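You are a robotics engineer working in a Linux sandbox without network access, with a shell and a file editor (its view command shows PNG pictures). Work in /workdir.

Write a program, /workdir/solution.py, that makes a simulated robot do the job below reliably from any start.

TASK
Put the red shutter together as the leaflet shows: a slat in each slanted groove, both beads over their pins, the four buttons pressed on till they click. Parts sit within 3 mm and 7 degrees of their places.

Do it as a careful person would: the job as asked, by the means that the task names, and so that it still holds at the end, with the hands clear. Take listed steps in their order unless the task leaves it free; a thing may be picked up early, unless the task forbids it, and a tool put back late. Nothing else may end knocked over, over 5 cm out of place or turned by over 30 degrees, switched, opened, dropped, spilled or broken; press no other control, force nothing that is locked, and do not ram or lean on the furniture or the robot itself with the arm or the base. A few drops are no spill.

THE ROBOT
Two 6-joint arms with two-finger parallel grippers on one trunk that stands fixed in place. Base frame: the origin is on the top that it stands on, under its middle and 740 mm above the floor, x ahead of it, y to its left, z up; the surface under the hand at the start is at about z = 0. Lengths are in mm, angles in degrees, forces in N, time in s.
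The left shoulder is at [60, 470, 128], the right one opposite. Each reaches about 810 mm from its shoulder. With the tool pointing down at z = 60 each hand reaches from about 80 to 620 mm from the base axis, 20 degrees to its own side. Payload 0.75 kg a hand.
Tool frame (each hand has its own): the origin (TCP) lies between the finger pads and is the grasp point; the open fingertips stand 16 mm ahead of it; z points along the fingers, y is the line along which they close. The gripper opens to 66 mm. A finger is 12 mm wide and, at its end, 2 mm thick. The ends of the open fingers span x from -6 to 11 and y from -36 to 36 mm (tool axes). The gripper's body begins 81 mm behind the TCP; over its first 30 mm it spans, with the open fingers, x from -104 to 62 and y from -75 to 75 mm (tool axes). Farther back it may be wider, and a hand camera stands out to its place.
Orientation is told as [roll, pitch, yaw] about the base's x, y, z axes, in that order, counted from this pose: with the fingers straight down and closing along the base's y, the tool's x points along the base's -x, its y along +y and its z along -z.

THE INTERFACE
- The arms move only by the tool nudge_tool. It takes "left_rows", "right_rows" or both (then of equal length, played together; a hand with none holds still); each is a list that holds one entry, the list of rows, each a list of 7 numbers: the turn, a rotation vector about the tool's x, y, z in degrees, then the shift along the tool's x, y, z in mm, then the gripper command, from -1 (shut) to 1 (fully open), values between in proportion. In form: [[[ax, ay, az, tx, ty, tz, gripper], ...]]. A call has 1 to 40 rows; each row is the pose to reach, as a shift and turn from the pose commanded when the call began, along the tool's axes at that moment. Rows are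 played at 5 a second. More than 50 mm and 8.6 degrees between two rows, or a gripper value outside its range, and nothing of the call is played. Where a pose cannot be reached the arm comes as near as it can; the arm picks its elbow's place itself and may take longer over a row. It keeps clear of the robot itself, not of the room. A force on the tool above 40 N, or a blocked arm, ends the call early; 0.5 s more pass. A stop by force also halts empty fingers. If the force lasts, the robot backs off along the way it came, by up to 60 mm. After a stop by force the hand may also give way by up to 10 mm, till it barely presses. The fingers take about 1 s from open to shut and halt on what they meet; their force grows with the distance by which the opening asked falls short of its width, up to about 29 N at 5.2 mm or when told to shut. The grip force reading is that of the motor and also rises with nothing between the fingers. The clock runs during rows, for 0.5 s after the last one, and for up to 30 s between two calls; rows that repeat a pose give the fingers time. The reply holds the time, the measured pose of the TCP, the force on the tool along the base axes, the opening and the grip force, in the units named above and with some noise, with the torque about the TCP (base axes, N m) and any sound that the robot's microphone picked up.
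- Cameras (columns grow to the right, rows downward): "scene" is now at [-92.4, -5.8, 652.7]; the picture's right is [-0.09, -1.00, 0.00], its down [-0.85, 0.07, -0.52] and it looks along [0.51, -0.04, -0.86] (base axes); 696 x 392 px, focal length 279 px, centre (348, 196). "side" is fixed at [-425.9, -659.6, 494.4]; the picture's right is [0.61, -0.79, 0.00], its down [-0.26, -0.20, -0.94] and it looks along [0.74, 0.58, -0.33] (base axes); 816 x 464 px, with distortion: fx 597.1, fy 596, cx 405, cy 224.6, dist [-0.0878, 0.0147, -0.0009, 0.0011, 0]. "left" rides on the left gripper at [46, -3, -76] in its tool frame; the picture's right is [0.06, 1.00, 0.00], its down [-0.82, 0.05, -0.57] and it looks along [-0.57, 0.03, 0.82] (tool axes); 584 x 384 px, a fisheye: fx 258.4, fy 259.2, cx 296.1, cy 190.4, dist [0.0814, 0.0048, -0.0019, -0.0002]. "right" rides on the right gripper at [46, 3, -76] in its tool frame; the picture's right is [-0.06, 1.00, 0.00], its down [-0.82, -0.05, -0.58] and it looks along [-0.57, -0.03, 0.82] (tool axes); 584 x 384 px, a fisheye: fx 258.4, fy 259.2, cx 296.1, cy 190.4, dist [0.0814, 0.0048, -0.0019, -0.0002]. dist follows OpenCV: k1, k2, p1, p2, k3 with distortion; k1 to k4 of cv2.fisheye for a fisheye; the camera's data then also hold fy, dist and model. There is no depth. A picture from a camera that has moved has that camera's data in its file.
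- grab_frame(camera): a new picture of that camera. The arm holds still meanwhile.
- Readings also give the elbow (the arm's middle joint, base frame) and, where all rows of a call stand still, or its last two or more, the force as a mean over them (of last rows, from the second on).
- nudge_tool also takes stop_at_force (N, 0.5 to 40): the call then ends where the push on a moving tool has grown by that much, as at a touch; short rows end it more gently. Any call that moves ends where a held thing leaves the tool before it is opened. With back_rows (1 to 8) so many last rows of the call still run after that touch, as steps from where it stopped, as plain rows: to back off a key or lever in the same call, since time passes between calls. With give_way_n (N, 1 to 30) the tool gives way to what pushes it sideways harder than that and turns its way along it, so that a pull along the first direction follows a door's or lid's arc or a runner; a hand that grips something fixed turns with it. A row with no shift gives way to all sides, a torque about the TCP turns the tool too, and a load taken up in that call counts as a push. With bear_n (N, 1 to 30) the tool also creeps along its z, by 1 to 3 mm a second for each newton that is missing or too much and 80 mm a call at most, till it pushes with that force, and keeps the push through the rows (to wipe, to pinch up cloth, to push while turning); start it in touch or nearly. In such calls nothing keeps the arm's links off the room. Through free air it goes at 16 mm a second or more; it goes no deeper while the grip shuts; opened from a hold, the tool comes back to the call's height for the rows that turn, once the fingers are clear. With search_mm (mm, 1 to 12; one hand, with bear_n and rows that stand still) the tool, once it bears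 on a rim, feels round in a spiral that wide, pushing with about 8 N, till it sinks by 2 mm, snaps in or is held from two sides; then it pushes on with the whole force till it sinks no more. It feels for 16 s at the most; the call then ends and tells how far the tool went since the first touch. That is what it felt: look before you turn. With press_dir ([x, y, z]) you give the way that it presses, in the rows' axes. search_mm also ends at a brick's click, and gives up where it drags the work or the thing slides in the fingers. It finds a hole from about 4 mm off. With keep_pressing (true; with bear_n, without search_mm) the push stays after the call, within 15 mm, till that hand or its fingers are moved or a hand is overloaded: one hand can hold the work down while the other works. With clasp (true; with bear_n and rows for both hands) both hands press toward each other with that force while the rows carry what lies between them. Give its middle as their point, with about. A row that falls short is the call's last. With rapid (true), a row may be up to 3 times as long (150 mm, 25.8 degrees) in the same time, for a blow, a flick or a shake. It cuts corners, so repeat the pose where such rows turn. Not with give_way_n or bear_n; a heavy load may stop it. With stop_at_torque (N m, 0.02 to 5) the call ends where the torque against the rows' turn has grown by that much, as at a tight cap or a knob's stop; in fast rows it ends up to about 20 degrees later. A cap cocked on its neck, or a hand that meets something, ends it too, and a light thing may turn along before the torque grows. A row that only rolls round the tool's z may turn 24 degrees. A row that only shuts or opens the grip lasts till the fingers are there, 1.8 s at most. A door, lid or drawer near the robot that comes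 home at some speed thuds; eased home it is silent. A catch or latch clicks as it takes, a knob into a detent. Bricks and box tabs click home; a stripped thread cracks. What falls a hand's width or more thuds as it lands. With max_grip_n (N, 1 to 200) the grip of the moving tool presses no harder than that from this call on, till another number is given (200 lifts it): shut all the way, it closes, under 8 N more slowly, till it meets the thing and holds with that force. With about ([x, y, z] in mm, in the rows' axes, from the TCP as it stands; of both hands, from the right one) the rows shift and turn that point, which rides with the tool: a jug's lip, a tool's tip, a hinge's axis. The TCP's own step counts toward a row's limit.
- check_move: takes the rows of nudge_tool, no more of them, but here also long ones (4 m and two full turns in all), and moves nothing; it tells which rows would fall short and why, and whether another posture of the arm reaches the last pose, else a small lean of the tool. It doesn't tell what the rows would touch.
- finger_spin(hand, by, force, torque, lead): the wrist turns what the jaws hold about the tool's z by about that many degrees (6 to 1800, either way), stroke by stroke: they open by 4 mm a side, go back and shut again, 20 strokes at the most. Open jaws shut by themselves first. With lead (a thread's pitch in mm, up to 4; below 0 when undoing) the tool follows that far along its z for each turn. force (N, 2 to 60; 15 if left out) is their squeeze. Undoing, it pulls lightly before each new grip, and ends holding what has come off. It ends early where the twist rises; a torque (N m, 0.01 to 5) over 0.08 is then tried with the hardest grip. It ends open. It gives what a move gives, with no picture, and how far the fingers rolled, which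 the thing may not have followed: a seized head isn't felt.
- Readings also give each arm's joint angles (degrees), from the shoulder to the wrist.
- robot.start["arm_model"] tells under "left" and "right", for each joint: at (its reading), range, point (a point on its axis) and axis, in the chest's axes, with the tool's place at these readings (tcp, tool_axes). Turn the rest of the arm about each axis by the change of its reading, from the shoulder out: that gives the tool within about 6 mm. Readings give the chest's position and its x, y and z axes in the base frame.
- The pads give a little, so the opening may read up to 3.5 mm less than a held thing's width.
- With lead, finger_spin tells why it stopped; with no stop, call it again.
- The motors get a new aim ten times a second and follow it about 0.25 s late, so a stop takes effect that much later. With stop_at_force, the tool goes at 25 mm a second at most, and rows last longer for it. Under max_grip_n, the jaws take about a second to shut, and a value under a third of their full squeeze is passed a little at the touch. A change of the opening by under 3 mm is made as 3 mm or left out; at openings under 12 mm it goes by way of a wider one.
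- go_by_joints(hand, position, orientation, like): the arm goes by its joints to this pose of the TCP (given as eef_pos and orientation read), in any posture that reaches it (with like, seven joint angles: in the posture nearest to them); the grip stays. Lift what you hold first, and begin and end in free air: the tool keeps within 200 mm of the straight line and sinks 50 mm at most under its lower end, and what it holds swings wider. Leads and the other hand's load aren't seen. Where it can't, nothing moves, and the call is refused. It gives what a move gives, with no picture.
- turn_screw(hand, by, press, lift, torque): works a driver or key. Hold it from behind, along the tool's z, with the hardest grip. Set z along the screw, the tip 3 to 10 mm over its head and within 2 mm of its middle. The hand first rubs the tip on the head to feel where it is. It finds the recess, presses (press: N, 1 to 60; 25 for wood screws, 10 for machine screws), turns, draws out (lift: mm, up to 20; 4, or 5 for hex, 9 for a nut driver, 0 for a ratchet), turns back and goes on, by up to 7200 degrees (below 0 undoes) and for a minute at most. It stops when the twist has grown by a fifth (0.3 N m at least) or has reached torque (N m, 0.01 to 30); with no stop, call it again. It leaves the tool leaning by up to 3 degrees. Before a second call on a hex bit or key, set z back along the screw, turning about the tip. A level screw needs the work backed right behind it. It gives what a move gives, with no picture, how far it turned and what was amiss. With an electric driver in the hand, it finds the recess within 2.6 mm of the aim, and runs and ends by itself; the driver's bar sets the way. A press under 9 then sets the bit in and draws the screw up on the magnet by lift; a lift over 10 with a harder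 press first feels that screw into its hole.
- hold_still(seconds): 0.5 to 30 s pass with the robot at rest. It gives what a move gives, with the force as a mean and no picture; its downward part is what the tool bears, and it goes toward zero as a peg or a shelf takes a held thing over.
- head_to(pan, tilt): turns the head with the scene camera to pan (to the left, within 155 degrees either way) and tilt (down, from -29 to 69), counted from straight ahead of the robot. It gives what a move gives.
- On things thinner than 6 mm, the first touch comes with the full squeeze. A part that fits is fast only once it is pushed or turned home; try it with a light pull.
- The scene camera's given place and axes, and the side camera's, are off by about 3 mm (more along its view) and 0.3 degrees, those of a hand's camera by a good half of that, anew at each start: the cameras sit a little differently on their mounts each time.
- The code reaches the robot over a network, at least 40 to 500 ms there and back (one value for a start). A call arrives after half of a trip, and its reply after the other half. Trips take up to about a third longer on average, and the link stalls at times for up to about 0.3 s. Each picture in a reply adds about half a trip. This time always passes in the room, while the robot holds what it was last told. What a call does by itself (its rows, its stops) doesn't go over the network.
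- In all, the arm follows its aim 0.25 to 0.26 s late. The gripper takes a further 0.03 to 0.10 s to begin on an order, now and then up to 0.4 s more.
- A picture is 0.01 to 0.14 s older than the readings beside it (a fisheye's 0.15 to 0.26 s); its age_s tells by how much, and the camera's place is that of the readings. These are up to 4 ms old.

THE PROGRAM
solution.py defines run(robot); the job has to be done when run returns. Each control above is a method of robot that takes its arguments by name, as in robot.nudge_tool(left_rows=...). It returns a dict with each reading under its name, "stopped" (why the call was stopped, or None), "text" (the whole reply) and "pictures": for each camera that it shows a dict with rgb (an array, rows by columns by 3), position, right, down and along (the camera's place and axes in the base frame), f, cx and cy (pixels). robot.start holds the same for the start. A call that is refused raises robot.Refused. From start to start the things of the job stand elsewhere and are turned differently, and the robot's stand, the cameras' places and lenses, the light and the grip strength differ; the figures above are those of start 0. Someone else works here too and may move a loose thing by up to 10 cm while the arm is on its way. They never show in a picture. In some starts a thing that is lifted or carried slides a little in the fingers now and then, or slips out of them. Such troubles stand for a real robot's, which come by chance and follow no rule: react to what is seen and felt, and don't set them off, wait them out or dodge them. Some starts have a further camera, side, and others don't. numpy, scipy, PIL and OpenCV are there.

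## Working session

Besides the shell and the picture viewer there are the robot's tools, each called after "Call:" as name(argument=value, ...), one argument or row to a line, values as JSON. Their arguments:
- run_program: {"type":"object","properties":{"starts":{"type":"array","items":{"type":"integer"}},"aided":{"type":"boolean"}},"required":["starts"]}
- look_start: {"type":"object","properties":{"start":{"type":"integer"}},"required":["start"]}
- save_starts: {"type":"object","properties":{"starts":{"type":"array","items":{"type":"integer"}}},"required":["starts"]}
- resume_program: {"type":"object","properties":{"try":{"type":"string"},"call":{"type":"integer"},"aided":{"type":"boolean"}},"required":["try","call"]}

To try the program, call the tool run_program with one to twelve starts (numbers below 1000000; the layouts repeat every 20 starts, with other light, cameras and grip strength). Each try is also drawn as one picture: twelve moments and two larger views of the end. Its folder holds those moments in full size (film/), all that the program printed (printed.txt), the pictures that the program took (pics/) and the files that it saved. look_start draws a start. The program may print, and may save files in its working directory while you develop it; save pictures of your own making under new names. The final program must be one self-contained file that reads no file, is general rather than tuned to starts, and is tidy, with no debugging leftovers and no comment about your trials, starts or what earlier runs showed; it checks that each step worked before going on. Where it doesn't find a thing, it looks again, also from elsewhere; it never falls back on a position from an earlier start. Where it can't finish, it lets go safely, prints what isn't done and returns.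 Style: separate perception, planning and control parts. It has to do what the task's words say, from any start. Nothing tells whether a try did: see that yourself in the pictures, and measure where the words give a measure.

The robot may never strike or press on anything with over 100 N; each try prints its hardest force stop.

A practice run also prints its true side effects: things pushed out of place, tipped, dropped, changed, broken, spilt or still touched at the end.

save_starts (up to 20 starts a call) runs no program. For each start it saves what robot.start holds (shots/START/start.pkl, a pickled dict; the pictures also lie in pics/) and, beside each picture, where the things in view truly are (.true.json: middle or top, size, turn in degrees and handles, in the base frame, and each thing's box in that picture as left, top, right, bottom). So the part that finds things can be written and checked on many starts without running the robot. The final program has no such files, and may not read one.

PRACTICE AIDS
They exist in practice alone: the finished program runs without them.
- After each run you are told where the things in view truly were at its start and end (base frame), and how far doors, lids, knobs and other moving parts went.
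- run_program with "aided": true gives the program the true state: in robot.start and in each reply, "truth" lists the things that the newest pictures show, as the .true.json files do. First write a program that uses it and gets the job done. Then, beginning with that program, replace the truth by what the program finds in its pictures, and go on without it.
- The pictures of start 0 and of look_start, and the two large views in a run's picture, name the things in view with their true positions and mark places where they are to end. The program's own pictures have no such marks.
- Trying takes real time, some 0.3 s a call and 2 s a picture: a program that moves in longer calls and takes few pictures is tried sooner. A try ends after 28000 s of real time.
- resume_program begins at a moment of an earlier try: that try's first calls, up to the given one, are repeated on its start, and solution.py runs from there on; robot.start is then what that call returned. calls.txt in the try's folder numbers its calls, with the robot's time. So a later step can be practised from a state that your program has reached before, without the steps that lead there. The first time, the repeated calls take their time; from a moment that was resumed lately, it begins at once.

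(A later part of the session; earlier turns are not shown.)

```bash
cd /workdir && cat src/f_z_plans.py src/g_arm.py
```

```text
OPENINGS = {"slat": 20.0, "flat slat": 46.0, "bead": 35.0, "button": 30.0}      # the fingers as they come down on a part
RELEASES = {"slat": 14.0, "bead": 35.0, "button": 28.0}                         # and as they leave it in its seat
LEANS = {"slat": (0, 10, 20), "flat slat": (0, 20, -20), "bead": (0, 12), "button": (0, 14, 28, -14, -28, -40)}
SEAT_HEIGHTS = {"slat": (18, 67), "bead": (2, 47), "button": (0, 47)}      # the lowest and highest stop over a seat
LOOK_FROM, WIDE = 50.0, 66.0
PASSING, SETTING_DOWN = 6, 100          # what these ways to change the grip cost in merit
FALLEN = 50                             # the merit of taking a fallen part, which may lie on others

# From a slat's axes in the hand that gives it to its axes in the hand that takes it, and how far the first points down.
HANDOVERS = {"slat": ([turned((0, 180, 0))], 0),
             "flat slat": ([turned((0, 0, 180)) @ turned((quarter, 0, 0)) for quarter in (90, -90)], 45)}


def hold(form, lean):
    """A part's pose in the tool's axes: fingers across its y, leaning so that they point toward its +x."""
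    tips = {"slat": (-34, 0, -2), "flat slat": (-34, 0, -3 + 0.1 * abs(lean)), "bead": (-94, 0, -3.2),
            "button": (0.1 * lean, 0, -5.2 + 0.1 * abs(lean))}[form]
    return inv(pose(tips, (0, -lean, 0)) @ tool_pose((0, 0, 0)) @ pose((-2, 0, -16)))


def backed(tool, by=LOOK_FROM):
    return tool @ pose((0, 0, -by))


class Way:
    """How an arm holds a part at one place: the turn of the part's axes about their z, and the fingers' lean."""

    def __init__(self, arm, spin, lean, merit):
        self.arm, self.spin, self.lean, self.merit = arm, turned((0, 0, spin)), lean, merit


class Planner:
    """Chooses arms, grips and paths."""

    def __init__(self, bench):
        self.bench, self.failed = bench, []         # failed: the tool's poses in grips that came to nothing

    def other(self, arm):
        return self.bench.arms[arm is self.bench.arms[0]]

    def space(self, arm, opening=None, without=(), alone=False):
        other, blocks = self.other(arm), self.bench.obstacles(without)
        if not alone:
            blocks += arm_blocks(other.chain, other.joints(), other.gap())
            blocks += [Box(other.place() @ other.held, SIZES[other.part.form])] if other.part else []
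        load = None
        if arm.part:        # with room for it to slide and droop in the fingers
            size = SIZES[arm.part.form]
            load = Box(arm.held, size + Z * (10 + 0.1 * size[0]))
        return Space(arm.chain, blocks, arm.gap() if opening is None else opening, load)

    @staticmethod
    def rest(arm, ahead=210, out=0, height=230):
        x, y, _ = arm.chain.shoulder
        return arm.chain.posture(tool_pose((x + ahead, y + np.sign(y) * out, height)))

    def viewpoint(self, point, across):
        """An arm and a posture from which its camera sees this point, with the fingers' line near that direction."""
        arms = sorted(self.bench.arms, key=lambda arm: norm(arm.chain.shoulder - point))
        spaces = [self.space(arm, WIDE, alone=True) for arm in arms]
        for lean, distance in ((0, 190), (18, 190), (0, 140), (35, 170), (50, 150)):
            for arm, space in zip(arms, spaces):
                options = []
                for bearing, spin in itertools.product(range(0, 360 if lean else 1, 45), range(0, 360, 30)):
                    tool = pose(point, lean * turned((0, 0, bearing))[:3, 0]) @ tool_pose((0, 0, 0), (0, 0, spin)) @ pose((30, 0, -distance))
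                    q = space.allows(tool, 25, 8)
                    if q is not None:
                        options.append((100 * abs(tool[:3, 1] @ across) - abs(q[5]) / 10, q))
                if options:
                    return arm, max(options, key=lambda option: option[0])[1]
        raise Blocked("no arm can look there")

    @staticmethod
    def merit(space, tools, ease):
        """How comfortable the worst of these poses is; None if one is out of reach or too tight."""
        worst = np.inf
        for tool in tools:
            q = space.chain.posture(tool)
            if q is None or space.chain.ease(q) < ease:
                return None
            clearance = space.clearance(q, with_load=False)
            if clearance < -4:
                return None
            worst = min(worst, min(space.chain.ease(q), 20) + 3 * min(clearance, 4) + 10 * min(clearance, 0) - abs(q[5]) / 30)
        return worst

    def ways(self, arm, form, place, opening, leans=(), heights=None, without=(), grip=None):
        """The best way for each lean in which this arm can hold a part at this place, or for a given grip.

        The hand has to get there from these heights, or else along its fingers."""
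        space, best = self.space(arm, opening, without, alone=True), {}
        grips = {lean: hold(form, lean) for lean in leans} if grip is None else {0: grip}
        for (lean, held), spin in itertools.product(grips.items(), range(0, 360, 20 if form == "button" else 180)):
            tool = place @ turned((0, 0, spin)) @ inv(held)
            if any(norm(gap(tool, other)) < 12 for other in self.failed):
                continue
            tools = [shifted(tool, place[:3, 2] * h) for h in heights] if heights else [tool, backed(tool)]
            merit = self.merit(space, tools, 6 if grip is None else 2)
            if merit is not None and (lean not in best or merit - abs(lean) / 4 > best[lean].merit):
                best[lean] = Way(arm, spin, lean, merit - abs(lean) / 4)
        return sorted(best.values(), key=lambda way: -way.merit)

    def takes(self, part):
        return [way for arm in self.bench.arms
                for way in self.ways(arm, part.form, part.place, OPENINGS[part.form], LEANS[part.form], without=[part])]

    def puts(self, arm, kind, seat, grip=None):
        leans = (0,) if kind == "slat" else LEANS[kind]
        return self.ways(arm, kind, self.bench.frame @ seat, RELEASES[kind], leans, SEAT_HEIGHTS[kind], grip=grip)

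    def delivery(self, arm):
        """The best way to seat the part that this arm holds; None if it had better change its grip."""
        part = arm.part
        own = self.puts(arm, part.kind, part.seat, arm.held)
        if part.kind == "slat":
            square = part.form == "slat" and norm(gap(arm.held, hold("slat", 0))[3:]) < 8
            rivals = self.puts(self.other(arm), "slat", part.seat)
            own = [way for way in own if square and all(way.merit >= rival.merit - PASSING for rival in rivals)]
        return own[0] if own else None

    @staticmethod
    def change_of_grip(part, take, put):
        if (take.arm, take.lean, part.form) == (put.arm, put.lean, part.kind):
            return 0
        return PASSING * (1 if take.arm is not put.arm else 3) if part.kind == "slat" else SETTING_DOWN

    def options(self, parts, seats):
        """For each part and seat, the best take and put: in one grip if that can be."""
        puts, table = [[way for arm in self.bench.arms for way in self.puts(arm, parts[0].kind, seat)] for seat in seats], {}
        for part in parts:
            takes = self.takes(part)
            for index, ends in enumerate(puts):
                pairs = [(a.merit + b.merit - self.change_of_grip(part, a, b) + FALLEN * (part.form != part.kind), a, b)
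                         for a in takes for b in ends]
                if pairs:
                    table[part, index] = max(pairs, key=lambda pair: pair[0])
        return table

    def choose(self, kind, seats):
        """The part, its seat and the way to take it, for the next step."""
        parts = self.bench.loose(kind)
        table = self.options(parts, seats)
        if not table:
            self.failed.clear()
            raise Blocked(f"no {kind} is in reach")
        best = (-np.inf, None)
        for order in itertools.permutations(parts + [None] * (len(seats) - len(parts)), len(seats)):
            pairs = [pair for pair in zip(order, range(len(seats))) if pair in table]
            total = sum(table[pair][0] + 1000 for pair in pairs)
            if pairs and total > best[0]:
                best = (total, pairs[0])
        part, index = best[1]
        return part, seats[index], table[part, index][1]

    def free_spot(self, arm, seat=None):
        """A pose on the bare table where the arm can set its part down; if a seat is given, handy for taking it there."""
        form = arm.part.form
        space, here = self.space(arm, alone=True), arm.place()[:3, 3]
        ends = [] if seat is None else [way for each in self.bench.arms for way in self.puts(each, form, seat)]
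        spots = [Part(form, pose((x, y, SIZES[form][2] / 2), (0, 0, yaw))) for x in range(60, 461, 40) for y in range(-400, 401, 40)
                 for yaw in ((0,) if form == "button" else (0, 90))]
        rooms = {spot: space.room(spot.block().surface(12), 50) for spot in spots}
        for spot in sorted(spots, key=lambda spot: norm(spot.place[:3, 3] - here) - 12 * rooms[spot]):
            ways = rooms[spot] > 8 and self.ways(arm, form, spot.place, OPENINGS[form], heights=(6, LOOK_FROM), grip=arm.held)
            if ways and (not ends or any(a.merit > 15 and not self.change_of_grip(spot, a, b) for a in self.takes(spot) for b in ends)):
                return spot.place @ ways[0].spin
        raise Blocked(f"no room to set the {form} down")

    def meeting(self, giver):
        """Where the giver is to hold out its slat to the other hand, and the turn to the slat's axes in that hand."""
        taker, (turns, dip), options = self.other(giver), HANDOVERS[giver.part.form], []
        spaces, side = [self.space(arm, alone=True) for arm in (giver, taker, taker)], np.sign(giver.chain.shoulder[1])
        for x, z, spin, turn in itertools.product((260, 320, 380), (210, 250, 300), range(0, 360, 30), turns):
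            place = pose((x, 0, z), ((dip - 90) * side, 0, 0)) @ turned((0, 0, spin))
            taking = place @ turn @ inv(hold("slat", 0))
            postures = [space.chain.posture(tool) for space, tool in zip(spaces, (place @ inv(giver.held), taking, backed(taking)))]
            if all(q is not None and giver.chain.ease(q) > 15 for q in postures):
                twist = max(np.abs(q[[3, 5]]).max() for q in postures)
                options.append((z + 2 * twist, place, turn, postures))
        for _, place, turn, postures in sorted(options, key=lambda option: option[0]):
            if all(space.clearance(q) > 30 for space, q in zip(spaces, postures)):
                return place, turn
        raise Blocked("no place to pass the slat from hand to hand")


# ============================== control ==============================

CAMERA_SEATS = {"left": (46.4, -2.8, -76.0), "right": (46.4, 2.8, -76.0)}        # in the tools' axes


class Link:
    """The robot, with its newest readings."""

    def __init__(self, robot):
        self.robot, self.reading, self.clicked = robot, dict(robot.start), False
        self.chest = from_axes(np.array(robot.start["chest axes"]).T, robot.start["chest position"])

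    def call(self, name, **arguments):
        try:
            reply = getattr(self.robot, name)(**arguments)
        except self.robot.Refused as refusal:
            raise Blocked(str(refusal)) from refusal
        self.reading.update(reply)
        self.clicked |= any(sound in str(reply.get("heard", "")) for sound in ("click", "snap"))
        return reply

    def picture(self, camera):
        return View(self.call("grab_frame", camera=camera)["pictures"][camera])


class Friction:
    """How far each joint's aim has to lead it, from its load and the way it moves; learnt as the arm lands."""

    USUAL = np.array([[0, 0.14, 0, 0], [-0.1, 0.2, -0.15, 0.09], [-0.1, 0.2, -0.1, 0.03],
                      [0, 0.15, -0.2, 0], [0.05, 0.17, -0.2, 0], [0, 0.17, 0, 0]])
    SPREAD, NOISE = np.array([0.08, 0.08, 0.03, 0.03]), 0.1

    def __init__(self):
        self.factors = self.USUAL.copy()
        self.doubt = np.tile(np.diag(self.SPREAD ** 2), (6, 1, 1))

    @staticmethod
    def terms(loads, way):
        return np.stack([np.ones(6), way, loads, way * np.abs(loads)], 1)

    def lead(self, loads, way):
        return (self.factors * self.terms(loads, way)).sum(1)

    def learn(self, loads, way, lead):
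        surprise = np.clip(lead - self.lead(loads, way), -0.3, 0.3)
        for j, terms in enumerate(self.terms(loads, way)):
            if way[j]:
                self.doubt[j, :2, :2] += np.eye(2) * 0.012 ** 2
                gain = self.doubt[j] @ terms / (terms @ self.doubt[j] @ terms + self.NOISE ** 2)
                self.factors[j] += gain * surprise[j]
                self.doubt[j] -= np.outer(gain, terms @ self.doubt[j])


class Arm:
    """One arm: `model` is the arm as its readings tell it, `chain` as it truly is."""

    STIFFNESS = np.radians([60, 245, 225, 57, 85, 10])          # N m a degree

    def __init__(self, link, side):
        self.link, self.side = link, side
        self.aim, self.aim_known = self.read(), False
        mount = inv(self.aim) @ View(link.robot.start["pictures"][side]).place
        mount[:3, 3] = CAMERA_SEATS[side]
        self.model = self.chain = Chain(link.reading["arm_model"][side], link.chest, mount)
        self.friction = Friction()
        self.opening, self.part, self.held = self.width(), None, None

    def value(self, name):
        return self.link.reading[f"{self.side}_{name}"]

    def read(self):
        return tool_pose(self.value("eef_pos"), self.value("orientation"))

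    def width(self):
        return self.value("width")

    def gap(self):
        return max(self.opening, self.width())

    def holds(self, form):
        return -4 < self.width() - SIZES[form][1] < 3

    def joints(self):
        rough = np.array(self.value("joint angles"))[JOINTS]
        exact = self.model.solve(self.read(), rough)
        return rough if exact is None or np.abs(exact - rough).max() > 3 else exact

    def place(self):
        return self.chain.forward(self.joints())

    def look(self):
        view = self.link.picture(self.side)
        view.joints = self.joints()
        self.locate(view)
        return view

    def locate(self, view):
        view.tool = self.chain.forward(view.joints)
        view.place = view.tool @ self.chain.mount

    def aim_for(self, q, way=np.zeros(6), push=None):
        """The aim that brings the joints there, moving that way; push is a point and a force to bring to bear on it."""
        aim = q + self.friction.lead(self.model.loads(q), way)
        if push is not None:
            _, axes, points = self.chain.frames(q)
            aim = aim + (np.cross(push[0] - points, push[1]) * axes).sum(1) / 1000 / self.STIFFNESS
        return self.model.forward(aim)

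    def renew_aim(self):
        """Sets the aim afresh to where the arm is; for free air."""
        aim = self.aim_for(self.joints())
        angles = Rotation.from_matrix(aim[:3, :3] @ DOWN).as_euler("xyz", degrees=True)
        self.link.call("go_by_joints", hand=self.side, position=aim[:3, 3].tolist(), orientation=angles.tolist(),
                       like=list(self.value("joint angles")))
        self.aim, self.aim_known = aim, True

    def play(self, aims, **options):
        """Plays these aims, one a row. Tells whether all of them were played."""
        grip = float(np.clip(self.opening / 33 - 1, -1, 1))
        aims = [step for a, b in zip([self.aim, *aims], aims) for step in steps_between(a, b, 48, 8)]
        for first in range(0, len(aims), 40):
            some = aims[first:first + 40]
            steps = [inv(self.aim) @ aim for aim in some]
            rows = [[*turn_of(step).tolist(), *step[:3, 3].tolist(), grip] for step in steps]
            reply = self.link.call("nudge_tool", **{f"{self.side}_rows": [rows]}, **options)
            self.aim = some[-1]
            if reply["stopped"] or "short by" in reply["text"]:
                self.aim, self.aim_known = self.aim_for(self.joints()), False
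                return False
        return True

    def paced(self, path, pace):
        """The path cut into rows of at most so many millimetres, with a gentle start and end."""
        poses = [self.chain.forward(q) for q in path]
        steps = np.array([gap(a, b) for a, b in zip(poses, poses[1:])])
        costs = np.maximum(np.linalg.norm(steps[:, :3], axis=1) / pace, np.linalg.norm(steps[:, 3:], axis=1) / 6.5)
        marks = np.r_[0, np.cumsum(costs + 1e-6)]
        shares = np.r_[0.5, np.ones(int(np.ceil(max(marks[-1] - 1.1, 0)))), 0.4, 0.2]
        stops = np.r_[0, np.cumsum(shares)] / shares.sum() * marks[-1]
        return np.stack([np.interp(stops, marks, joint) for joint in np.transpose(path)], 1)

    def follow(self, path, pace=38.0, free=True, **options):
        """Goes along a path of postures, each joint's aim leading it by its friction."""
        rows = self.paced(path, pace)
        changes = np.diff(rows, axis=0)
        moves = np.abs(changes).sum(0) > 0.07
        ways = np.sign(changes) * moves
        aims = [self.aim_for(q, way) for q, way in zip([rows[0], *rows[1:], rows[-1]], [ways[0], *ways, ways[-1]])]
        done = self.play(aims, **options)
        if done and free:
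            read, loads = self.joints(), self.model.loads(rows[-1])
            slid = np.abs(rows[-1] - rows[max(-5, -len(rows))]) > 0.5
            aimed = self.model.solve(self.aim, read)
            if self.aim_known and aimed is not None:
                self.friction.learn(loads, ways[-1] * slid, aimed - read)
        return done

    def push(self, point, force):
        """Brings this force to bear on a point that the hand touches."""
        q = self.joints()
        way = np.sign(np.linalg.solve(self.chain.jacobian(q)[1], np.r_[force, 0, 0, 0])) * [0, 1, 1, 0, 0, 0]
        return self.play([self.aim_for(q, way, (point, force))] * 2)

    def grip(self, opening, rows=2):
        self.opening = opening
        self.play([self.aim] * rows)
```

```bash
cd /workdir && cat src/e_kinematics.py src/f_planning.py; cat dev.py hooks.py mk.sh exp15.py exp15a.py
```

```text
# ============================== planning ==============================

JOINTS = [0, 1, 3, 4, 5, 6]                 # the readings hold a seventh joint that never moves


class Chain:
    """Forward and inverse kinematics of one arm, in the base frame."""

    def __init__(self, model, chest, mount):
        self.home = np.array(model["at"])[JOINTS]
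        self.limits = np.array(model["range"])[JOINTS]
        self.axes = unit(np.array(model["axis"])[JOINTS]) @ chest[:3, :3].T
        self.points = apply(chest, np.array(model["point"])[JOINTS])
        self.tool = chest @ from_axes(np.array(model["tool_axes"]).T, model["tcp"])
        self.shoulder, elbow, wrist = self.points[[1, 2, 4]]
        self.upper, self.fore, self.hand = norm(elbow - self.shoulder), norm(wrist - elbow), norm(self.tool[:3, 3] - wrist)
        self.home_fold = self.fold(wrist)
        self.offsets, self.stand, self.mount, self.as_read = np.zeros(6), np.eye(4), mount, self

    def corrected(self, errors):
        """This arm with errors in its joints' zeros, its camera's seat and its stand."""
        out = copy.copy(self)
        out.offsets, out.mount = errors[:6], self.mount @ pose(errors[6:9], errors[9:12])
        out.stand = pose(self.shoulder + errors[12:15], errors[15:18]) @ pose(-self.shoulder)
        return out

    def frames(self, q):
        """The tool's pose, and each joint's axis and a point on it."""
        t, axes, points = self.stand, np.empty((6, 3)), np.empty((6, 3))
        for j, angle in enumerate(q + self.offsets - self.home):
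            axes[j], points[j] = t[:3, :3] @ self.axes[j], apply(t, self.points[j])
            step = turned(self.axes[j] * angle)
            step[:3, 3] = self.points[j] - step[:3, :3] @ self.points[j]
            t = t @ step
        return t @ self.tool, axes, points

    def forward(self, q):
        return self.frames(q)[0]

    def jacobian(self, q):
        tool, axes, points = self.frames(q)
        return tool, np.vstack([np.radians(np.cross(axes, tool[:3, 3] - points)).T, axes.T])

    def fold(self, wrist):
        """Bearing, lean of the upper arm and bend of the elbow that bring the wrist to this point."""
        way = wrist - self.shoulder
        span = np.clip(norm(way), 30, self.upper + self.fore - 0.1)
        lean = np.arccos(way[2] / norm(way)) - np.arccos((self.upper ** 2 + span ** 2 - self.fore ** 2) / (2 * self.upper * span))
        bend = np.arccos((span ** 2 - self.upper ** 2 - self.fore ** 2) / (2 * self.upper * self.fore))
        return np.degrees([np.arctan2(way[1], way[0]) * np.sign(self.axes[0, 2]), lean, bend])

    def posture(self, target):
        """Joint angles for this pose, with the elbow up and the wrist bent forward; or None."""
        wrist = apply(inv(self.stand) @ target, -Z * self.hand)
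        if norm(wrist - self.shoulder) > self.upper + self.fore - 1:
            return None
        q = np.r_[self.home[:3] + self.fold(wrist) - self.home_fold, 0, 0, 0]
        straight, axes, _ = self.frames(q - self.offsets)
        signs = np.sign([axes[3] @ straight[:3, 2], axes[4] @ straight[:3, 1], axes[5] @ straight[:3, 2]])
        turn = Rotation.from_matrix(straight[:3, :3].T @ target[:3, :3] @ turned((0, 1e-3, 0))[:3, :3])
        q[3:] = turn.as_euler("ZYZ", degrees=True) * signs
        if q[4] < 0:
            q[3:] = q[3] + 180, -q[4], q[5] + 180
        return self.solve(target, (q - self.offsets + 180) % 360 - 180)

    def solve(self, target, q):
        """Joint angles near q that give this pose, or None."""
        q, scale = np.array(q, float), np.array([1, 1, 1, 4, 4, 4.0])
        for _ in range(25):
            tool, jacobian = self.jacobian(q)
            error = gap(tool, target) * scale
            if norm(error) < 0.01:
                return q
            jacobian = jacobian * scale[:, None]
            step = np.linalg.solve(jacobian.T @ jacobian + 0.02 * np.eye(6), jacobian.T @ error)
            q += step * min(1, 15 / np.abs(step).max())
        return None

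    def ease(self, q):
        """Degrees to the nearest joint limit, stretched elbow or straight wrist."""
        return min((q - self.limits[:, 0]).min(), (self.limits[:, 1] - q).min(),
                   q[2] - self.home[2] + self.home_fold[2] - 12, q[4] - 12)

    def loads(self, q):
        """Roughly the torque of the arm's weight about each joint, in N m."""
        tool, axes, points = self.frames(q)
        masses = [(1, 0.8, 0.3 * points[1] + 0.7 * points[2]), (2, 0.6, 0.5 * (points[2] + points[4])),
                  (4, 0.9, 0.5 * (points[4] + tool[:3, 3]))]
        out = np.zeros(6)
        for last, mass, place in masses:
            arms = np.cross(place - points[:last + 1], -Z * mass * 9.81e-3)
            out[:last + 1] += (arms * axes[:last + 1]).sum(1)
        return out


class Calibration:
    """How the arms truly stand against their readings, and where the frame is: learnt from the hands' pictures."""

    ARM_SPREAD = [2.5] * 6 + [1.5, 1.5, 2, 0.2, 0.2, 0.2] + [1.2, 1.2, 1.2, 0.2, 0.2, 0.01]
    SPREAD = np.array(ARM_SPREAD * 2 + [5, 5, 0.4, 0.03, 0.03, 0.5])
    FLOOR = np.diag([0.35] * 3 + [0.07] * 3) ** 2

    def __init__(self, arms, frame):
        self.arms, self.first_frame = arms, frame
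        self.values, self.sightings = np.zeros(len(self.SPREAD)), []

    def chain(self, arm, values):
        return arm.model.corrected(values[18 * self.arms.index(arm):][:18])

    def frame(self, values=None):
        return nudged(self.first_frame, (self.values if values is None else values)[-6:])

    def count(self, arm):
        return sum(sighting[0] is arm for sighting in self.sightings)

    def learn_grip(self, arm, seen):
        """A gripped part, seen at this pose from the camera, lies midway between the fingers."""
        self.learn(arm, lambda values: (self.chain(arm, values).mount @ seen)[1:2, 3] / 0.3)

    def learn_frame(self, arm, joints, fit):
        weight = np.linalg.inv(np.linalg.cholesky(fit.covariance + self.FLOOR))

        def misfit(values):
            chain = self.chain(arm, values)
            off = inv(chain.forward(joints) @ chain.mount) @ self.frame(values) @ inv(fit.seen)
            return weight @ np.r_[off[:3, 3], turn_of(off)]

        self.learn(arm, misfit)

    def learn(self, arm, misfit):
        self.sightings.append([arm, misfit, None])
        young = self.count(arm) < 5
        for _ in range(3):
            information, pull = np.diag(self.SPREAD ** -2), self.values / self.SPREAD ** 2
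            for sighting in self.sightings:
                errors = sighting[1](self.values)
                fresh = young and sighting[0] is arm
                if fresh or sighting[2] is None:
                    steps = 0.01 * np.eye(len(self.values))
                    sighting[2] = np.stack([sighting[1](self.values + step) - errors for step in steps], 1) / 0.01
                trust = 1 if fresh else 1 / (1 + errors @ errors / 60)
                information = information + trust * sighting[2].T @ sighting[2]
                pull = pull + trust * sighting[2].T @ errors
            self.values = self.values - np.linalg.solve(information, pull)
        for each in self.arms:
            each.chain = self.chain(each, self.values)


class Blocked(Exception):
    """A step cannot be done from here."""


class GiveUp(Exception):
    """The job cannot be finished."""


def rod(a, b, width):
    along = unit(b - a)
    across = unit(np.cross(along, X if abs(along[2]) > 0.9 else Z))
    return Box(from_axes(np.array([along, across, np.cross(along, across)]).T, (a + b) / 2), (norm(b - a), width, width))


HAND_BODY = [Box.between((-27, -76, -97), (27, 76, -68)),        # the fingers' rail, in the tool's axes
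             Box.between((27, -9, -92), (62, 9, -68)),           # the camera
             Box.between((-104, -24, -142), (-27, 24, -90)),     # the bracket across from it
             Box.between((-40, -34, -230), (32, 34, -97))]       # the wrist


def finger_slices(opening, marks):
    """The fingers are wedges: for each, blocks between these distances from its tip."""
    return [Box.between((-4 - 0.42 * min(far, 58), s * opening / 2, 16 - near),
                        (8 + 0.48 * min(far, 58), s * (opening / 2 + min(2 + 0.43 * far, 25)), 16 - far))
            for s in (1, -1) for near, far in marks]


@functools.lru_cache(maxsize=None)
def hand_points(opening):
    slices = finger_slices(opening, [(s, s) for s in (0, 5, 10, 15, 21, 28, 36, 46, 58, 72)])
    return np.vstack([block.surface(16) for block in HAND_BODY + slices])


def arm_blocks(chain, q, opening):
    tool, _, points = chain.frames(q)
    hand = HAND_BODY + finger_slices(opening, ((0, 8), (8, 20), (20, 38), (38, 84)))
    return [rod(points[1], points[2], 90), rod(points[2], points[4], 70)] + [block.moved(tool) for block in hand]


def pillar(foot, width, height):
    return [Box(pose(foot + Z * height / 2, (0, 0, yaw)), (width, 0.27 * width, height)) for yaw in range(0, 180, 30)]


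def robot_feet(chains):
    """What the camera post and the arms stand on."""
    blocks = pillar(np.zeros(3), 104, 55) + [Box.between((-40, -40, 55), (40, 40, 115))]
    for chain in chains:
        foot = chain.shoulder * [1, 1, 0]
        blocks += pillar(foot, 204, 10) + pillar(foot, 132, 82) + pillar(foot, 110, 170)
        blocks.append(Box.between(foot + (-200, -55, 0), foot + (-60, 55, 62)))
    return blocks


class Space:
    """The room as one arm has to mind it, with this opening and this load (a block in the tool's axes)."""

    def __init__(self, chain, blocks, opening, load=None):
        self.chain = chain
        self.points = hand_points(round(opening))
        self.load = np.empty((0, 3)) if load is None else load.surface(12)
        self.back = np.array([inv(block.place) for block in blocks])
        self.half = np.array([block.half for block in blocks])

    def room(self, points, most=45.0):
        """How far these points are from the nearest block."""
        middle = points.mean(0)
        reach = np.linalg.norm(points - middle, axis=1).max() + most
        near = box_distance(self.back[:, :3, :3] @ middle + self.back[:, :3, 3], self.half) < reach
        local = points @ self.back[near, :3, :3].transpose(0, 2, 1) + self.back[near, None, :3, 3]
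        return box_distance(local, self.half[near, None]).min(initial=most)

    def clearance(self, q, with_load=True):
        tool, _, joints = self.chain.frames(q)
        points = apply(tool, np.vstack([self.points, self.load]) if with_load else self.points)
        forearm = joints[2] + np.linspace(0, 1, 9)[:, None] * (joints[4] - joints[2])
        upper = rod(joints[1], joints[2], 80)
        least = min(points[:, 2].min(), self.room(points), self.room(forearm, 77) - 32, upper.distance(points).min())
        return min(least, self.leeway(q)) if norm(tool[:3, 3] - self.chain.shoulder) < 300 else least

    def leeway(self, q):
        """How far the hand is from the ring round the arm's foot that the robot keeps it out of."""
        x, y, z = (apply(self.chain.as_read.forward(q), hand_points(66)) - self.chain.shoulder * [1, 1, 0]).T
        return box_distance(np.c_[np.hypot(x, y), z - 64], np.array([110, 22])).min()

    def allows(self, tool, clearance, ease=4.0, with_load=True):
        """The posture for this pose if it is easy and clear enough, else None."""
        q = self.chain.posture(tool)
        return q if q is not None and self.chain.ease(q) >= ease and self.clearance(q, with_load) >= clearance else None

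    def line(self, q, target):
        """Postures along the straight way from q to a pose, or None."""
        path = [q]
        for tool in steps_between(self.chain.forward(q), target, 14, 3):
            q = self.chain.solve(tool, q)
            if q is None or self.chain.ease(q) < min(1, self.chain.ease(path[0]) - 1) or np.abs(q - path[-1]).max() > 20:
                return None
            path.append(q)
        return path

    @staticmethod
    def swing(a, b):
        return list(np.linspace(a, b, 2 + int(np.abs(b - a).max() / 2)))

    def is_clear(self, path, ends, margin=16.0):
        """Whether the path keeps the margin, or near the route's ends at least as much room as they have."""
        places, needed = np.array([self.chain.forward(q)[:3, 3] for q in path]), margin
        for end in ends:
            apart = np.linalg.norm(places - self.chain.forward(end)[:3, 3], axis=1)
            needed = np.minimum(needed, self.clearance(end) - 1.5 + 0.2 * np.maximum(apart - 25, 0))
        return all(self.clearance(q) >= least for q, least in zip(path, needed))

    def exits(self, q):
        """Ways out of a posture into freer air: none, or upward and toward the shoulder."""
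        yield [q]
        tool = self.chain.forward(q)
        inward = unit((self.chain.shoulder - tool[:3, 3]) * [1, 1, 0])
        for up, back in ((35, 0), (70, 0), (35, 50), (70, 60), (130, 30), (130, 120), (200, 100), (60, -80), (150, -100)):
            path = self.line(q, shifted(tool, Z * up + inward * back))
            if path and self.is_clear(path, [q]):
                yield path

    def route(self, q, goal, by_way_of):
        """A clear path between two postures."""
        direct = self.line(q, self.chain.forward(goal))
        if direct and np.abs(direct[-1] - goal).max() < 5 and self.is_clear(direct, [q, goal]):
            return direct
        pairs = sorted(((a, b[::-1]) for b in list(self.exits(goal)) for a in list(self.exits(q))),
                       key=lambda pair: len(pair[0]) + len(pair[1]))
        for middle in [[]] + [[posture] for posture in by_way_of]:
            for out, into in pairs:
                stops = [out[-1]] + middle + [into[0]]
                across = [p for a, b in zip(stops, stops[1:]) for p in self.swing(a, b)]
                if self.is_clear(across, [q, goal]):
                    return out + across + into
        raise Blocked("no clear way for the arm")

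import glob,pickle,sys
exec(''.join(open(f).read() for f in sorted(glob.glob('/workdir/src/*.py'))))
np.set_printoptions(precision=2,suppress=True,linewidth=220)
def save(n,rgb): cv2.imwrite('/workdir/v/'+n+'.png',np.ascontiguousarray(np.clip(rgb,0,255).astype(np.uint8)[...,::-1]))
def overlay(view,items,s=2,blockers=()):
    im=cv2.resize(view.rgb,None,fx=s,fy=s,interpolation=cv2.INTER_CUBIC).clip(0,255).astype(np.uint8)
    for shape,seen in items:
        idx,px,n,cr=shape.visible(view,seen,blockers)
        if not len(idx): continue
        off,found,hid,fad=find_edges(view,px,n,cr,shape.paint,2)
        for p,o,f,h in zip(px,off,found,hid):
            col=(0,255,0) if f and abs(o)<.8 else ((0,128,255) if h else (255,255,0))
            cv2.circle(im,tuple(np.round((p+.5)*s-.5).astype(int)),1,col,-1)
    return im
def grid(ims,cols):
    ims=list(ims)
    while len(ims)%cols: ims.append(np.zeros_like(ims[0]))
    return np.vstack([np.hstack(ims[i:i+cols]) for i in range(0,len(ims),cols)])
class FakeRobot:
    class Refused(Exception): pass
    def __init__(s,k):
        import truth; s.start=truth.start(k)
import json,os
def rundir(r): return sorted(glob.glob('/workdir/runs/%03d_*'%r))[0] if isinstance(r,int) else '/workdir/runs/'+r
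def loadlog(r): return pickle.load(open(rundir(r)+'/log.pkl','rb'))
def picfiles(r): return [f for f in sorted(glob.glob(rundir(r)+'/pics/*.png'),key=lambda f:int(os.path.basename(f).split('_')[0])) if not os.path.basename(f).startswith('000')]
def loadview(r,n):
    f=picfiles(r)[n]
    d=json.load(open(f[:-4]+'.json')); d['rgb']=cv2.imread(f)[...,::-1]
    return View(d)
def showfits(r,ns,s=1.5,cols=3,name='a',crop=None):
    L=loadlog(r); ims=[]
    for n in ns:
        v=loadview(r,n); im=cv2.resize(v.rgb,None,fx=s,fy=s,interpolation=cv2.INTER_CUBIC).clip(0,255).astype(np.uint8)
        for l in L:
            if l[0]=='fit' and l[1]==n and l[3] in globals():
                shape=globals()[l[3]]; idx,px,nr,cr=shape.visible(v,l[9],[Box(a,b) for a,b in l[8]])
                if not len(idx): continue
                off,found,hid,fad=find_edges(v,px,nr,cr,shape.paint,2)
                for p,o,f,h in zip(px,off,found,hid):
                    col=(0,255,0) if f and abs(o)<.8 else ((0,128,255) if h else (255,255,0))
                    cv2.circle(im,tuple(np.round((p+.5)*s-.5).astype(int)),1,col,-1)
        if crop: im=im[int(crop[1]*s):int(crop[3]*s),int(crop[0]*s):int(crop[2]*s)].copy()
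        cv2.putText(im,str(n),(5,18),0,.6,(0,255,255),2); ims.append(im)
    h=max(i.shape[0] for i in ims); w=max(i.shape[1] for i in ims)
    save(name,grid([np.pad(i,((0,h-i.shape[0]),(0,w-i.shape[1]),(0,0))) for i in ims],cols))
def bestfits(r,shape):
    best={}
    for l in loadlog(r):
        if l[0]=='fit' and l[3]==shape and l[2]!='scene' and (l[1] not in best or l[11]*min(l[10],30)>best[l[1]][11]*min(best[l[1]][10],30)): best[l[1]]=l
    return best
def zoom(v,shape,seen,blockers=(),half=None,size=300,text='',dots=True):
    c=v.pixels(seen[:3,3]); half=half or max(20,int(258*20/norm(seen[:3,3]))); s=size/(2*half)
    M=np.array([[s,0,size/2-s*c[0]],[0,s,size/2-s*c[1]]]); im=cv2.warpAffine(v.rgb,M,(size,size),flags=cv2.INTER_CUBIC).clip(0,255).astype(np.uint8)
    idx,px,nr,cr=shape.visible(v,seen,blockers)
    if len(idx) and dots:
        off,found,hid,fad=find_edges(v,px,nr,cr,shape.paint,2)
        for p,o,f,h in zip(px,off,found,hid):
            cv2.circle(im,tuple(np.round(M@np.r_[p,1]).astype(int)),2,(0,255,0) if f and abs(o)<.8 else ((0,128,255) if h else (255,255,0)),-1)
    cv2.putText(im,text,(5,18),0,.55,(0,255,255),2); return im
def calls(r,p0,p1,side=None):
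    L=loadlog(r); pic={l[1]:l[2] for l in L if l[0]=='pic'}
    for l in L:
        if l[0]=='call' and pic[p0]<=l[1]<=pic.get(p1,1e9):
            k,rep=l[3],l[4]
            if l[2]=='grab_frame': print(l[1],'pic',[n for n in pic if pic[n]==l[1]],k); continue
            for s in ('left','right'):
                if s+'_rows' in k or k.get('hand')==s: print(l[1],l[2],s,len(k[s+'_rows'][0]) if s+'_rows' in k else '',rep['clock'],rep[s+'_eef_pos'],rep[s+'_orientation'],'F',rep[s+'_wrist_force'],'w',rep[s+'_width'],rep[s+'_grasp_force'],rep['stopped'] or '')

# ---- dev hooks
import pickle,time,traceback
np.set_printoptions(precision=2,suppress=True,linewidth=200)
LOG=[]
import builtins
_TXT=open('log.txt','w')
def print(*a):
    builtins.print(*a,file=_TXT,flush=True)
    if str(a[0]).startswith(('Giving','Not done','Traceback','The ','Setback')): builtins.print(*a)
def note(*a): LOG.append(a)
_call=Link.call
def call(self,name,**k):
    self.n=getattr(self,'n',0)+1
    r=_call(self,name,**k)
    extra=[l for l in r['text'].split('\n') if not l.startswith(('clock','left_','right_','chest','head pan','stops so far','stopped')) and 'joints allow' not in l] if name!='grab_frame' else []
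    if extra or r.get('stopped'): print('  [%d]'%self.n,name,(r.get('stopped') or '')[:150],' | '.join(extra)[:200])
    note('call',self.n,name,k,{a:b for a,b in r.items() if a not in('pictures','text')}); return r
Link.call=call
_pic=Link.picture
def picture(self,camera):
    v=_pic(self,camera); self.p=getattr(self,'p',-1)+1; v.n=self.p; note('pic',v.n,self.n); v.camera=camera; return v
Link.picture=picture
_fit=fit_shape
def fit_shape(view,shape,seen,spread,reaches=(8,5,3,2),pivot=None,blockers=()):
    f=_fit(view,shape,seen,spread,reaches,pivot,blockers)
    name=[k for k,v in globals().items() if v is shape and k.endswith('SHAPE')]
    rec=('fit',getattr(view,'n',-1),getattr(view,'camera','scene'),name[0] if name else '?',seen,spread,reaches,pivot,[(b.place,2*b.half) for b in blockers],f.seen,f.count,f.share,view.place.copy(),getattr(view,'joints',None),f.covariance)
    f.rec=rec
    return f
_fit_in=fit_in
LAST={}
def fit_in(view,shape,place,*a,**k):
    f=_fit_in(view,shape,place,*a,**k); LOG.append(f.rec+(place,)); LAST.setdefault('fits',[]).append('%d/%.2f'%(f.count,f.share)+('/%.2f'%f.fair)*bool(f.fair!=f.share)); return f
def fits(): return ' '.join(LAST.pop('fits',[])[:6])
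_learn=Friction.learn
def learn(self,loads,way,lead):
    note('land',id(self),loads,way,lead,self.lead(loads,way)); _learn(self,loads,way,lead)
Friction.learn=learn
def six(t): return np.r_[t[:3,3],turn_of(t)].round(1)
def wrap(cls,name,before=None,after=None):
    f=getattr(cls,name)
    def g(self,*a,**k):
        s=before(self,*a,**k) if before else None
        r=f(self,*a,**k)
        if after: after(self,r,s,*a,**k)
        return r
    setattr(cls,name,g)
def pn(link): return 'c%d p%d'%(getattr(link,'n',0),getattr(link,'p',-1))
wrap(Job,'take',lambda J,part,seat,way: print(pn(J.link),'TAKE',part.form,part.place[:3,3].round(),'->',seat[:3,3].round(),way.arm.side,way.lean,'t=%.0f'%J.link.reading['clock']))
wrap(Job,'look_for',lambda J,*a: fits(),lambda J,r,s,forms,point,*a: print(pn(J.link),'look',*forms,point.round(),'lacking',J.bench.lacking(forms[0].split()[-1])))
wrap(Job,'pass_slat',lambda J,g: print(pn(J.link),' PASS'))
wrap(Job,'set_down',lambda J,*a: print(pn(J.link),' SET DOWN'))
def _a(J,r,s,arm,place,fitting):
    LAST['place']=place=lifted(place,-fitting.above); print('   above',six(inv(place)@arm.place()@arm.held),arm.side)
wrap(Job,'line_up',None,_a)
def _a(J,r,s,arm,seat):
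    place=LAST.pop('place'); note('lower',arm.part.kind,arm.side,r)
    print('   last',six(inv(place)@arm.place()@arm.held),'F',arm.value('wrist_force')) if r else print('   MISS')
wrap(Job,'insert',lambda *a: LAST.pop('place',0),_a)
def _a(J,r,s,arm,place): print('   stand d',gap(s[0],arm.held)[2].round(1),'calls',J.link.n-s[1],'F',arm.value('wrist_force'))
wrap(Job,'stand',lambda J,arm,*a: (arm.held,J.link.n),_a)
def _b(B,arm,view): fits(); return arm.held
def _a(B,r,s,arm,view):
    d=gap(s,arm.held).round(1)
    if 'place' in LAST: print('   p%d stage'%view.n,six(inv(LAST['place'])@arm.place()@arm.held),'F',arm.value('wrist_force'),'d',d,fits(),'' if r else 'NOFIT')
    else: print('   p%d held d'%view.n,d,fits(),'' if r else 'NOFIT')
wrap(Bench,'see_held',_b,_a)
wrap(Bench,'see_frame',lambda *a: fits(),lambda B,r,s,arm,view: print('   p%d NOFRAME'%view.n,fits()) if r is B.frame and B.free_seats('bead') else None)
wrap(Bench,'see_seated',lambda *a: fits(),lambda B,r,s,arm,view,part: print('   p%d seated'%view.n,None if r is None else round(r,1),fits()))
_off=Bench.see_offered
def see_offered(view,place):
    fits(); r=_off(view,place); print('   p%d offered'%view.n,'NOFIT' if r is place else six(inv(place)@r),fits()); return r
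Bench.see_offered=staticmethod(see_offered)
def _a(A,r,s,point,force): print('   push',norm(force),A.value('eef_pos'),A.value('wrist_force'))
wrap(Arm,'push',None,_a)
def dump(): pickle.dump(LOG,open('log.pkl','wb'))
_run=run
def run(robot):
    t=time.time(); c=time.process_time()
    try: (go if 'go' in globals() else _run)(robot)
    except Exception: print(traceback.format_exc()[-1200:])
    finally: dump(); print('END real %.0f cpu %.0f'%(time.time()-t,time.process_time()-c))

# ---- snapshots
SNAPS=[]; SIGHT=[]
wrap(Calibration,'learn_grip',lambda C,arm,seen: SIGHT.append((arm.side,seen)))
wrap(Calibration,'learn_frame',lambda C,arm,joints,fit: SIGHT.append((arm.side,joints,fit.seen,fit.covariance)))
def seat_index(p): return next((i for i,s in enumerate(SEATS[p.kind]) if s is p.seat),None)
def snapshot(J,*a):
    B=J.bench; ix=lambda p: None if p is None else B.parts.index(p)
    SNAPS.append(copy.deepcopy(dict(n=J.link.n,p=J.link.p,frame=B.frame,leaflet=(B.leaflet.place,2*B.leaflet.half),first=B.calibration.first_frame,values=B.calibration.values,sight=list(SIGHT),
      parts=[(p.form,p.place,seat_index(p),p.seated) for p in B.parts],stands=[(0,b.place,2*b.half) for b in B.stands],
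      arms=[(a.aim,a.aim_known,a.opening,ix(a.part),a.held,a.friction.factors,a.friction.doubt) for a in J.arms],
      tries=J.tries,misses=J.misses,unchecked=J.unchecked and (J.arms.index(J.unchecked[0]),ix(J.unchecked[1]),J.unchecked[2]),trail=J.trail,clicked=J.link.clicked,
      reading={k:v for k,v in J.link.reading.items() if k not in('pictures','text','truth')})))
wrap(Job,'advance',snapshot)
def restore(robot,start,S):
    now=robot.start
    class R:
        Refused=robot.Refused
        def __getattr__(s,k): return getattr(robot,k)
    r=R(); r.start=start; J=Job(r); B=J.bench
    J.link.reading.update(S['reading']); J.link.n=0; J.link.p=-1; J.link.clicked=S['clicked']
    B.frame=S['frame']; B.leaflet=Box(*S['leaflet']); C=B.calibration=Calibration(J.arms,S['first']); C.values=S['values']
    real=C.learn; C.learn=lambda arm,m: C.sightings.append([arm,m,None])
    for s in S['sight']:
        arm=J.arms[s[0]=='right']
        C.learn_grip(arm,s[1]) if len(s)==2 else C.learn_frame(arm,s[1],Fit(s[2],s[3]))
    del C.learn
    for a in J.arms: a.chain=C.chain(a,C.values)
    for kind,place,seat,seated in S['parts']:
        p=Part(kind,place); p.seat=None if seat is None else SEATS[p.kind][seat]; p.seated=seated; B.parts.append(p)
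    B.stands=[Box(p,s) for k,p,s in S['stands']]
    for a,(aim,known,op,part,held,f,d) in zip(J.arms,S['arms']):
        a.aim,a.aim_known,a.opening,a.part,a.held=aim,known,op,None if part is None else B.parts[part],held; a.friction.factors,a.friction.doubt=f,d
    u=S['unchecked']; J.unchecked=u and (J.arms[u[0]],B.parts[u[1]],u[2]); J.trail=S['trail']; J.tries=S.get('tries',0); J.misses=S.get('misses',0)
    return J
def slim(start):
    s=dict(start); s['pictures']={k:{**v,'rgb':np.zeros((8,8,3),np.uint8)} for k,v in start['pictures'].items()}; s.pop('truth',0); return s
_init=Job.__init__
def __init__(J,robot): _init(J,robot); LAST['start']=slim(robot.start)
Job.__init__=__init__
def dump(): pickle.dump(LOG,open('log.pkl','wb')); pickle.dump((LAST.get('start'),SNAPS),open('snaps.pkl','wb'))
def carry_on(J):
    J.prepare=lambda: None
    try: J.assemble()
    except (Blocked,GiveUp) as t: print(f"Giving up: {t}.")
    J.withdraw(); J.report()
#!/bin/sh
# dev build: mk.sh [extra files...]
cd /workdir; cat src/*.py hooks.py "$@" > solution.py; echo "SETBACKS=${SB:-6}" >> solution.py; python3 -c "import ast;ast.parse(open('solution.py').read())"

# drops: seat -> function(J, part place at take) -> pose to drop from
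def _tab(x,y,z,yaw=0,roll=0): return lambda J,h: pose((x,y,z))@from_axes(h[:3,:3],(0,0,0))@turned((0,0,yaw))@turned((roll,0,0))
def _rel(x,y,z,yaw=0,roll=0): return lambda J,h: h@pose((x,y,z),(0,0,yaw))@turned((roll,0,0))
def _frm(x,y,z,yaw=0,roll=0): return lambda J,h: pose(apply(J.bench.frame,(x,y,z)))@from_axes(h[:3,:3],(0,0,0))@turned((0,0,yaw))@turned((roll,0,0))
_deliver=Job.deliver
def deliver(J,arm):
    part=arm.part; key=(part.kind,seat_index(part))
    if key in DROPS:
        f=DROPS.pop(key); place=f(J,part.place); builtins.print('DROP',key,pn(J.link)); print('DROP',key)
        J.go(arm,place@inv(arm.held)); arm.grip(66,4)
    return _deliver(J,arm)
Job.deliver=deliver
_advance=Job.advance
def advance(J,kind):
    if not DROPS and STOP(J): raise GiveUp('test over')
    return _advance(J,kind)
Job.advance=advance
DROPS={('slat',0):_tab(290,-500,70,0,15),('slat',1):_rel(0,22,55,12),('slat',2):_frm(0,-168,110,-30,10),('slat',4):_rel(0,30,60,35),('slat',5):_tab(260,300,80,20,-10)}
STOP=lambda J: len(J.bench.free_seats('slat'))<=3 and not J.unchecked
```

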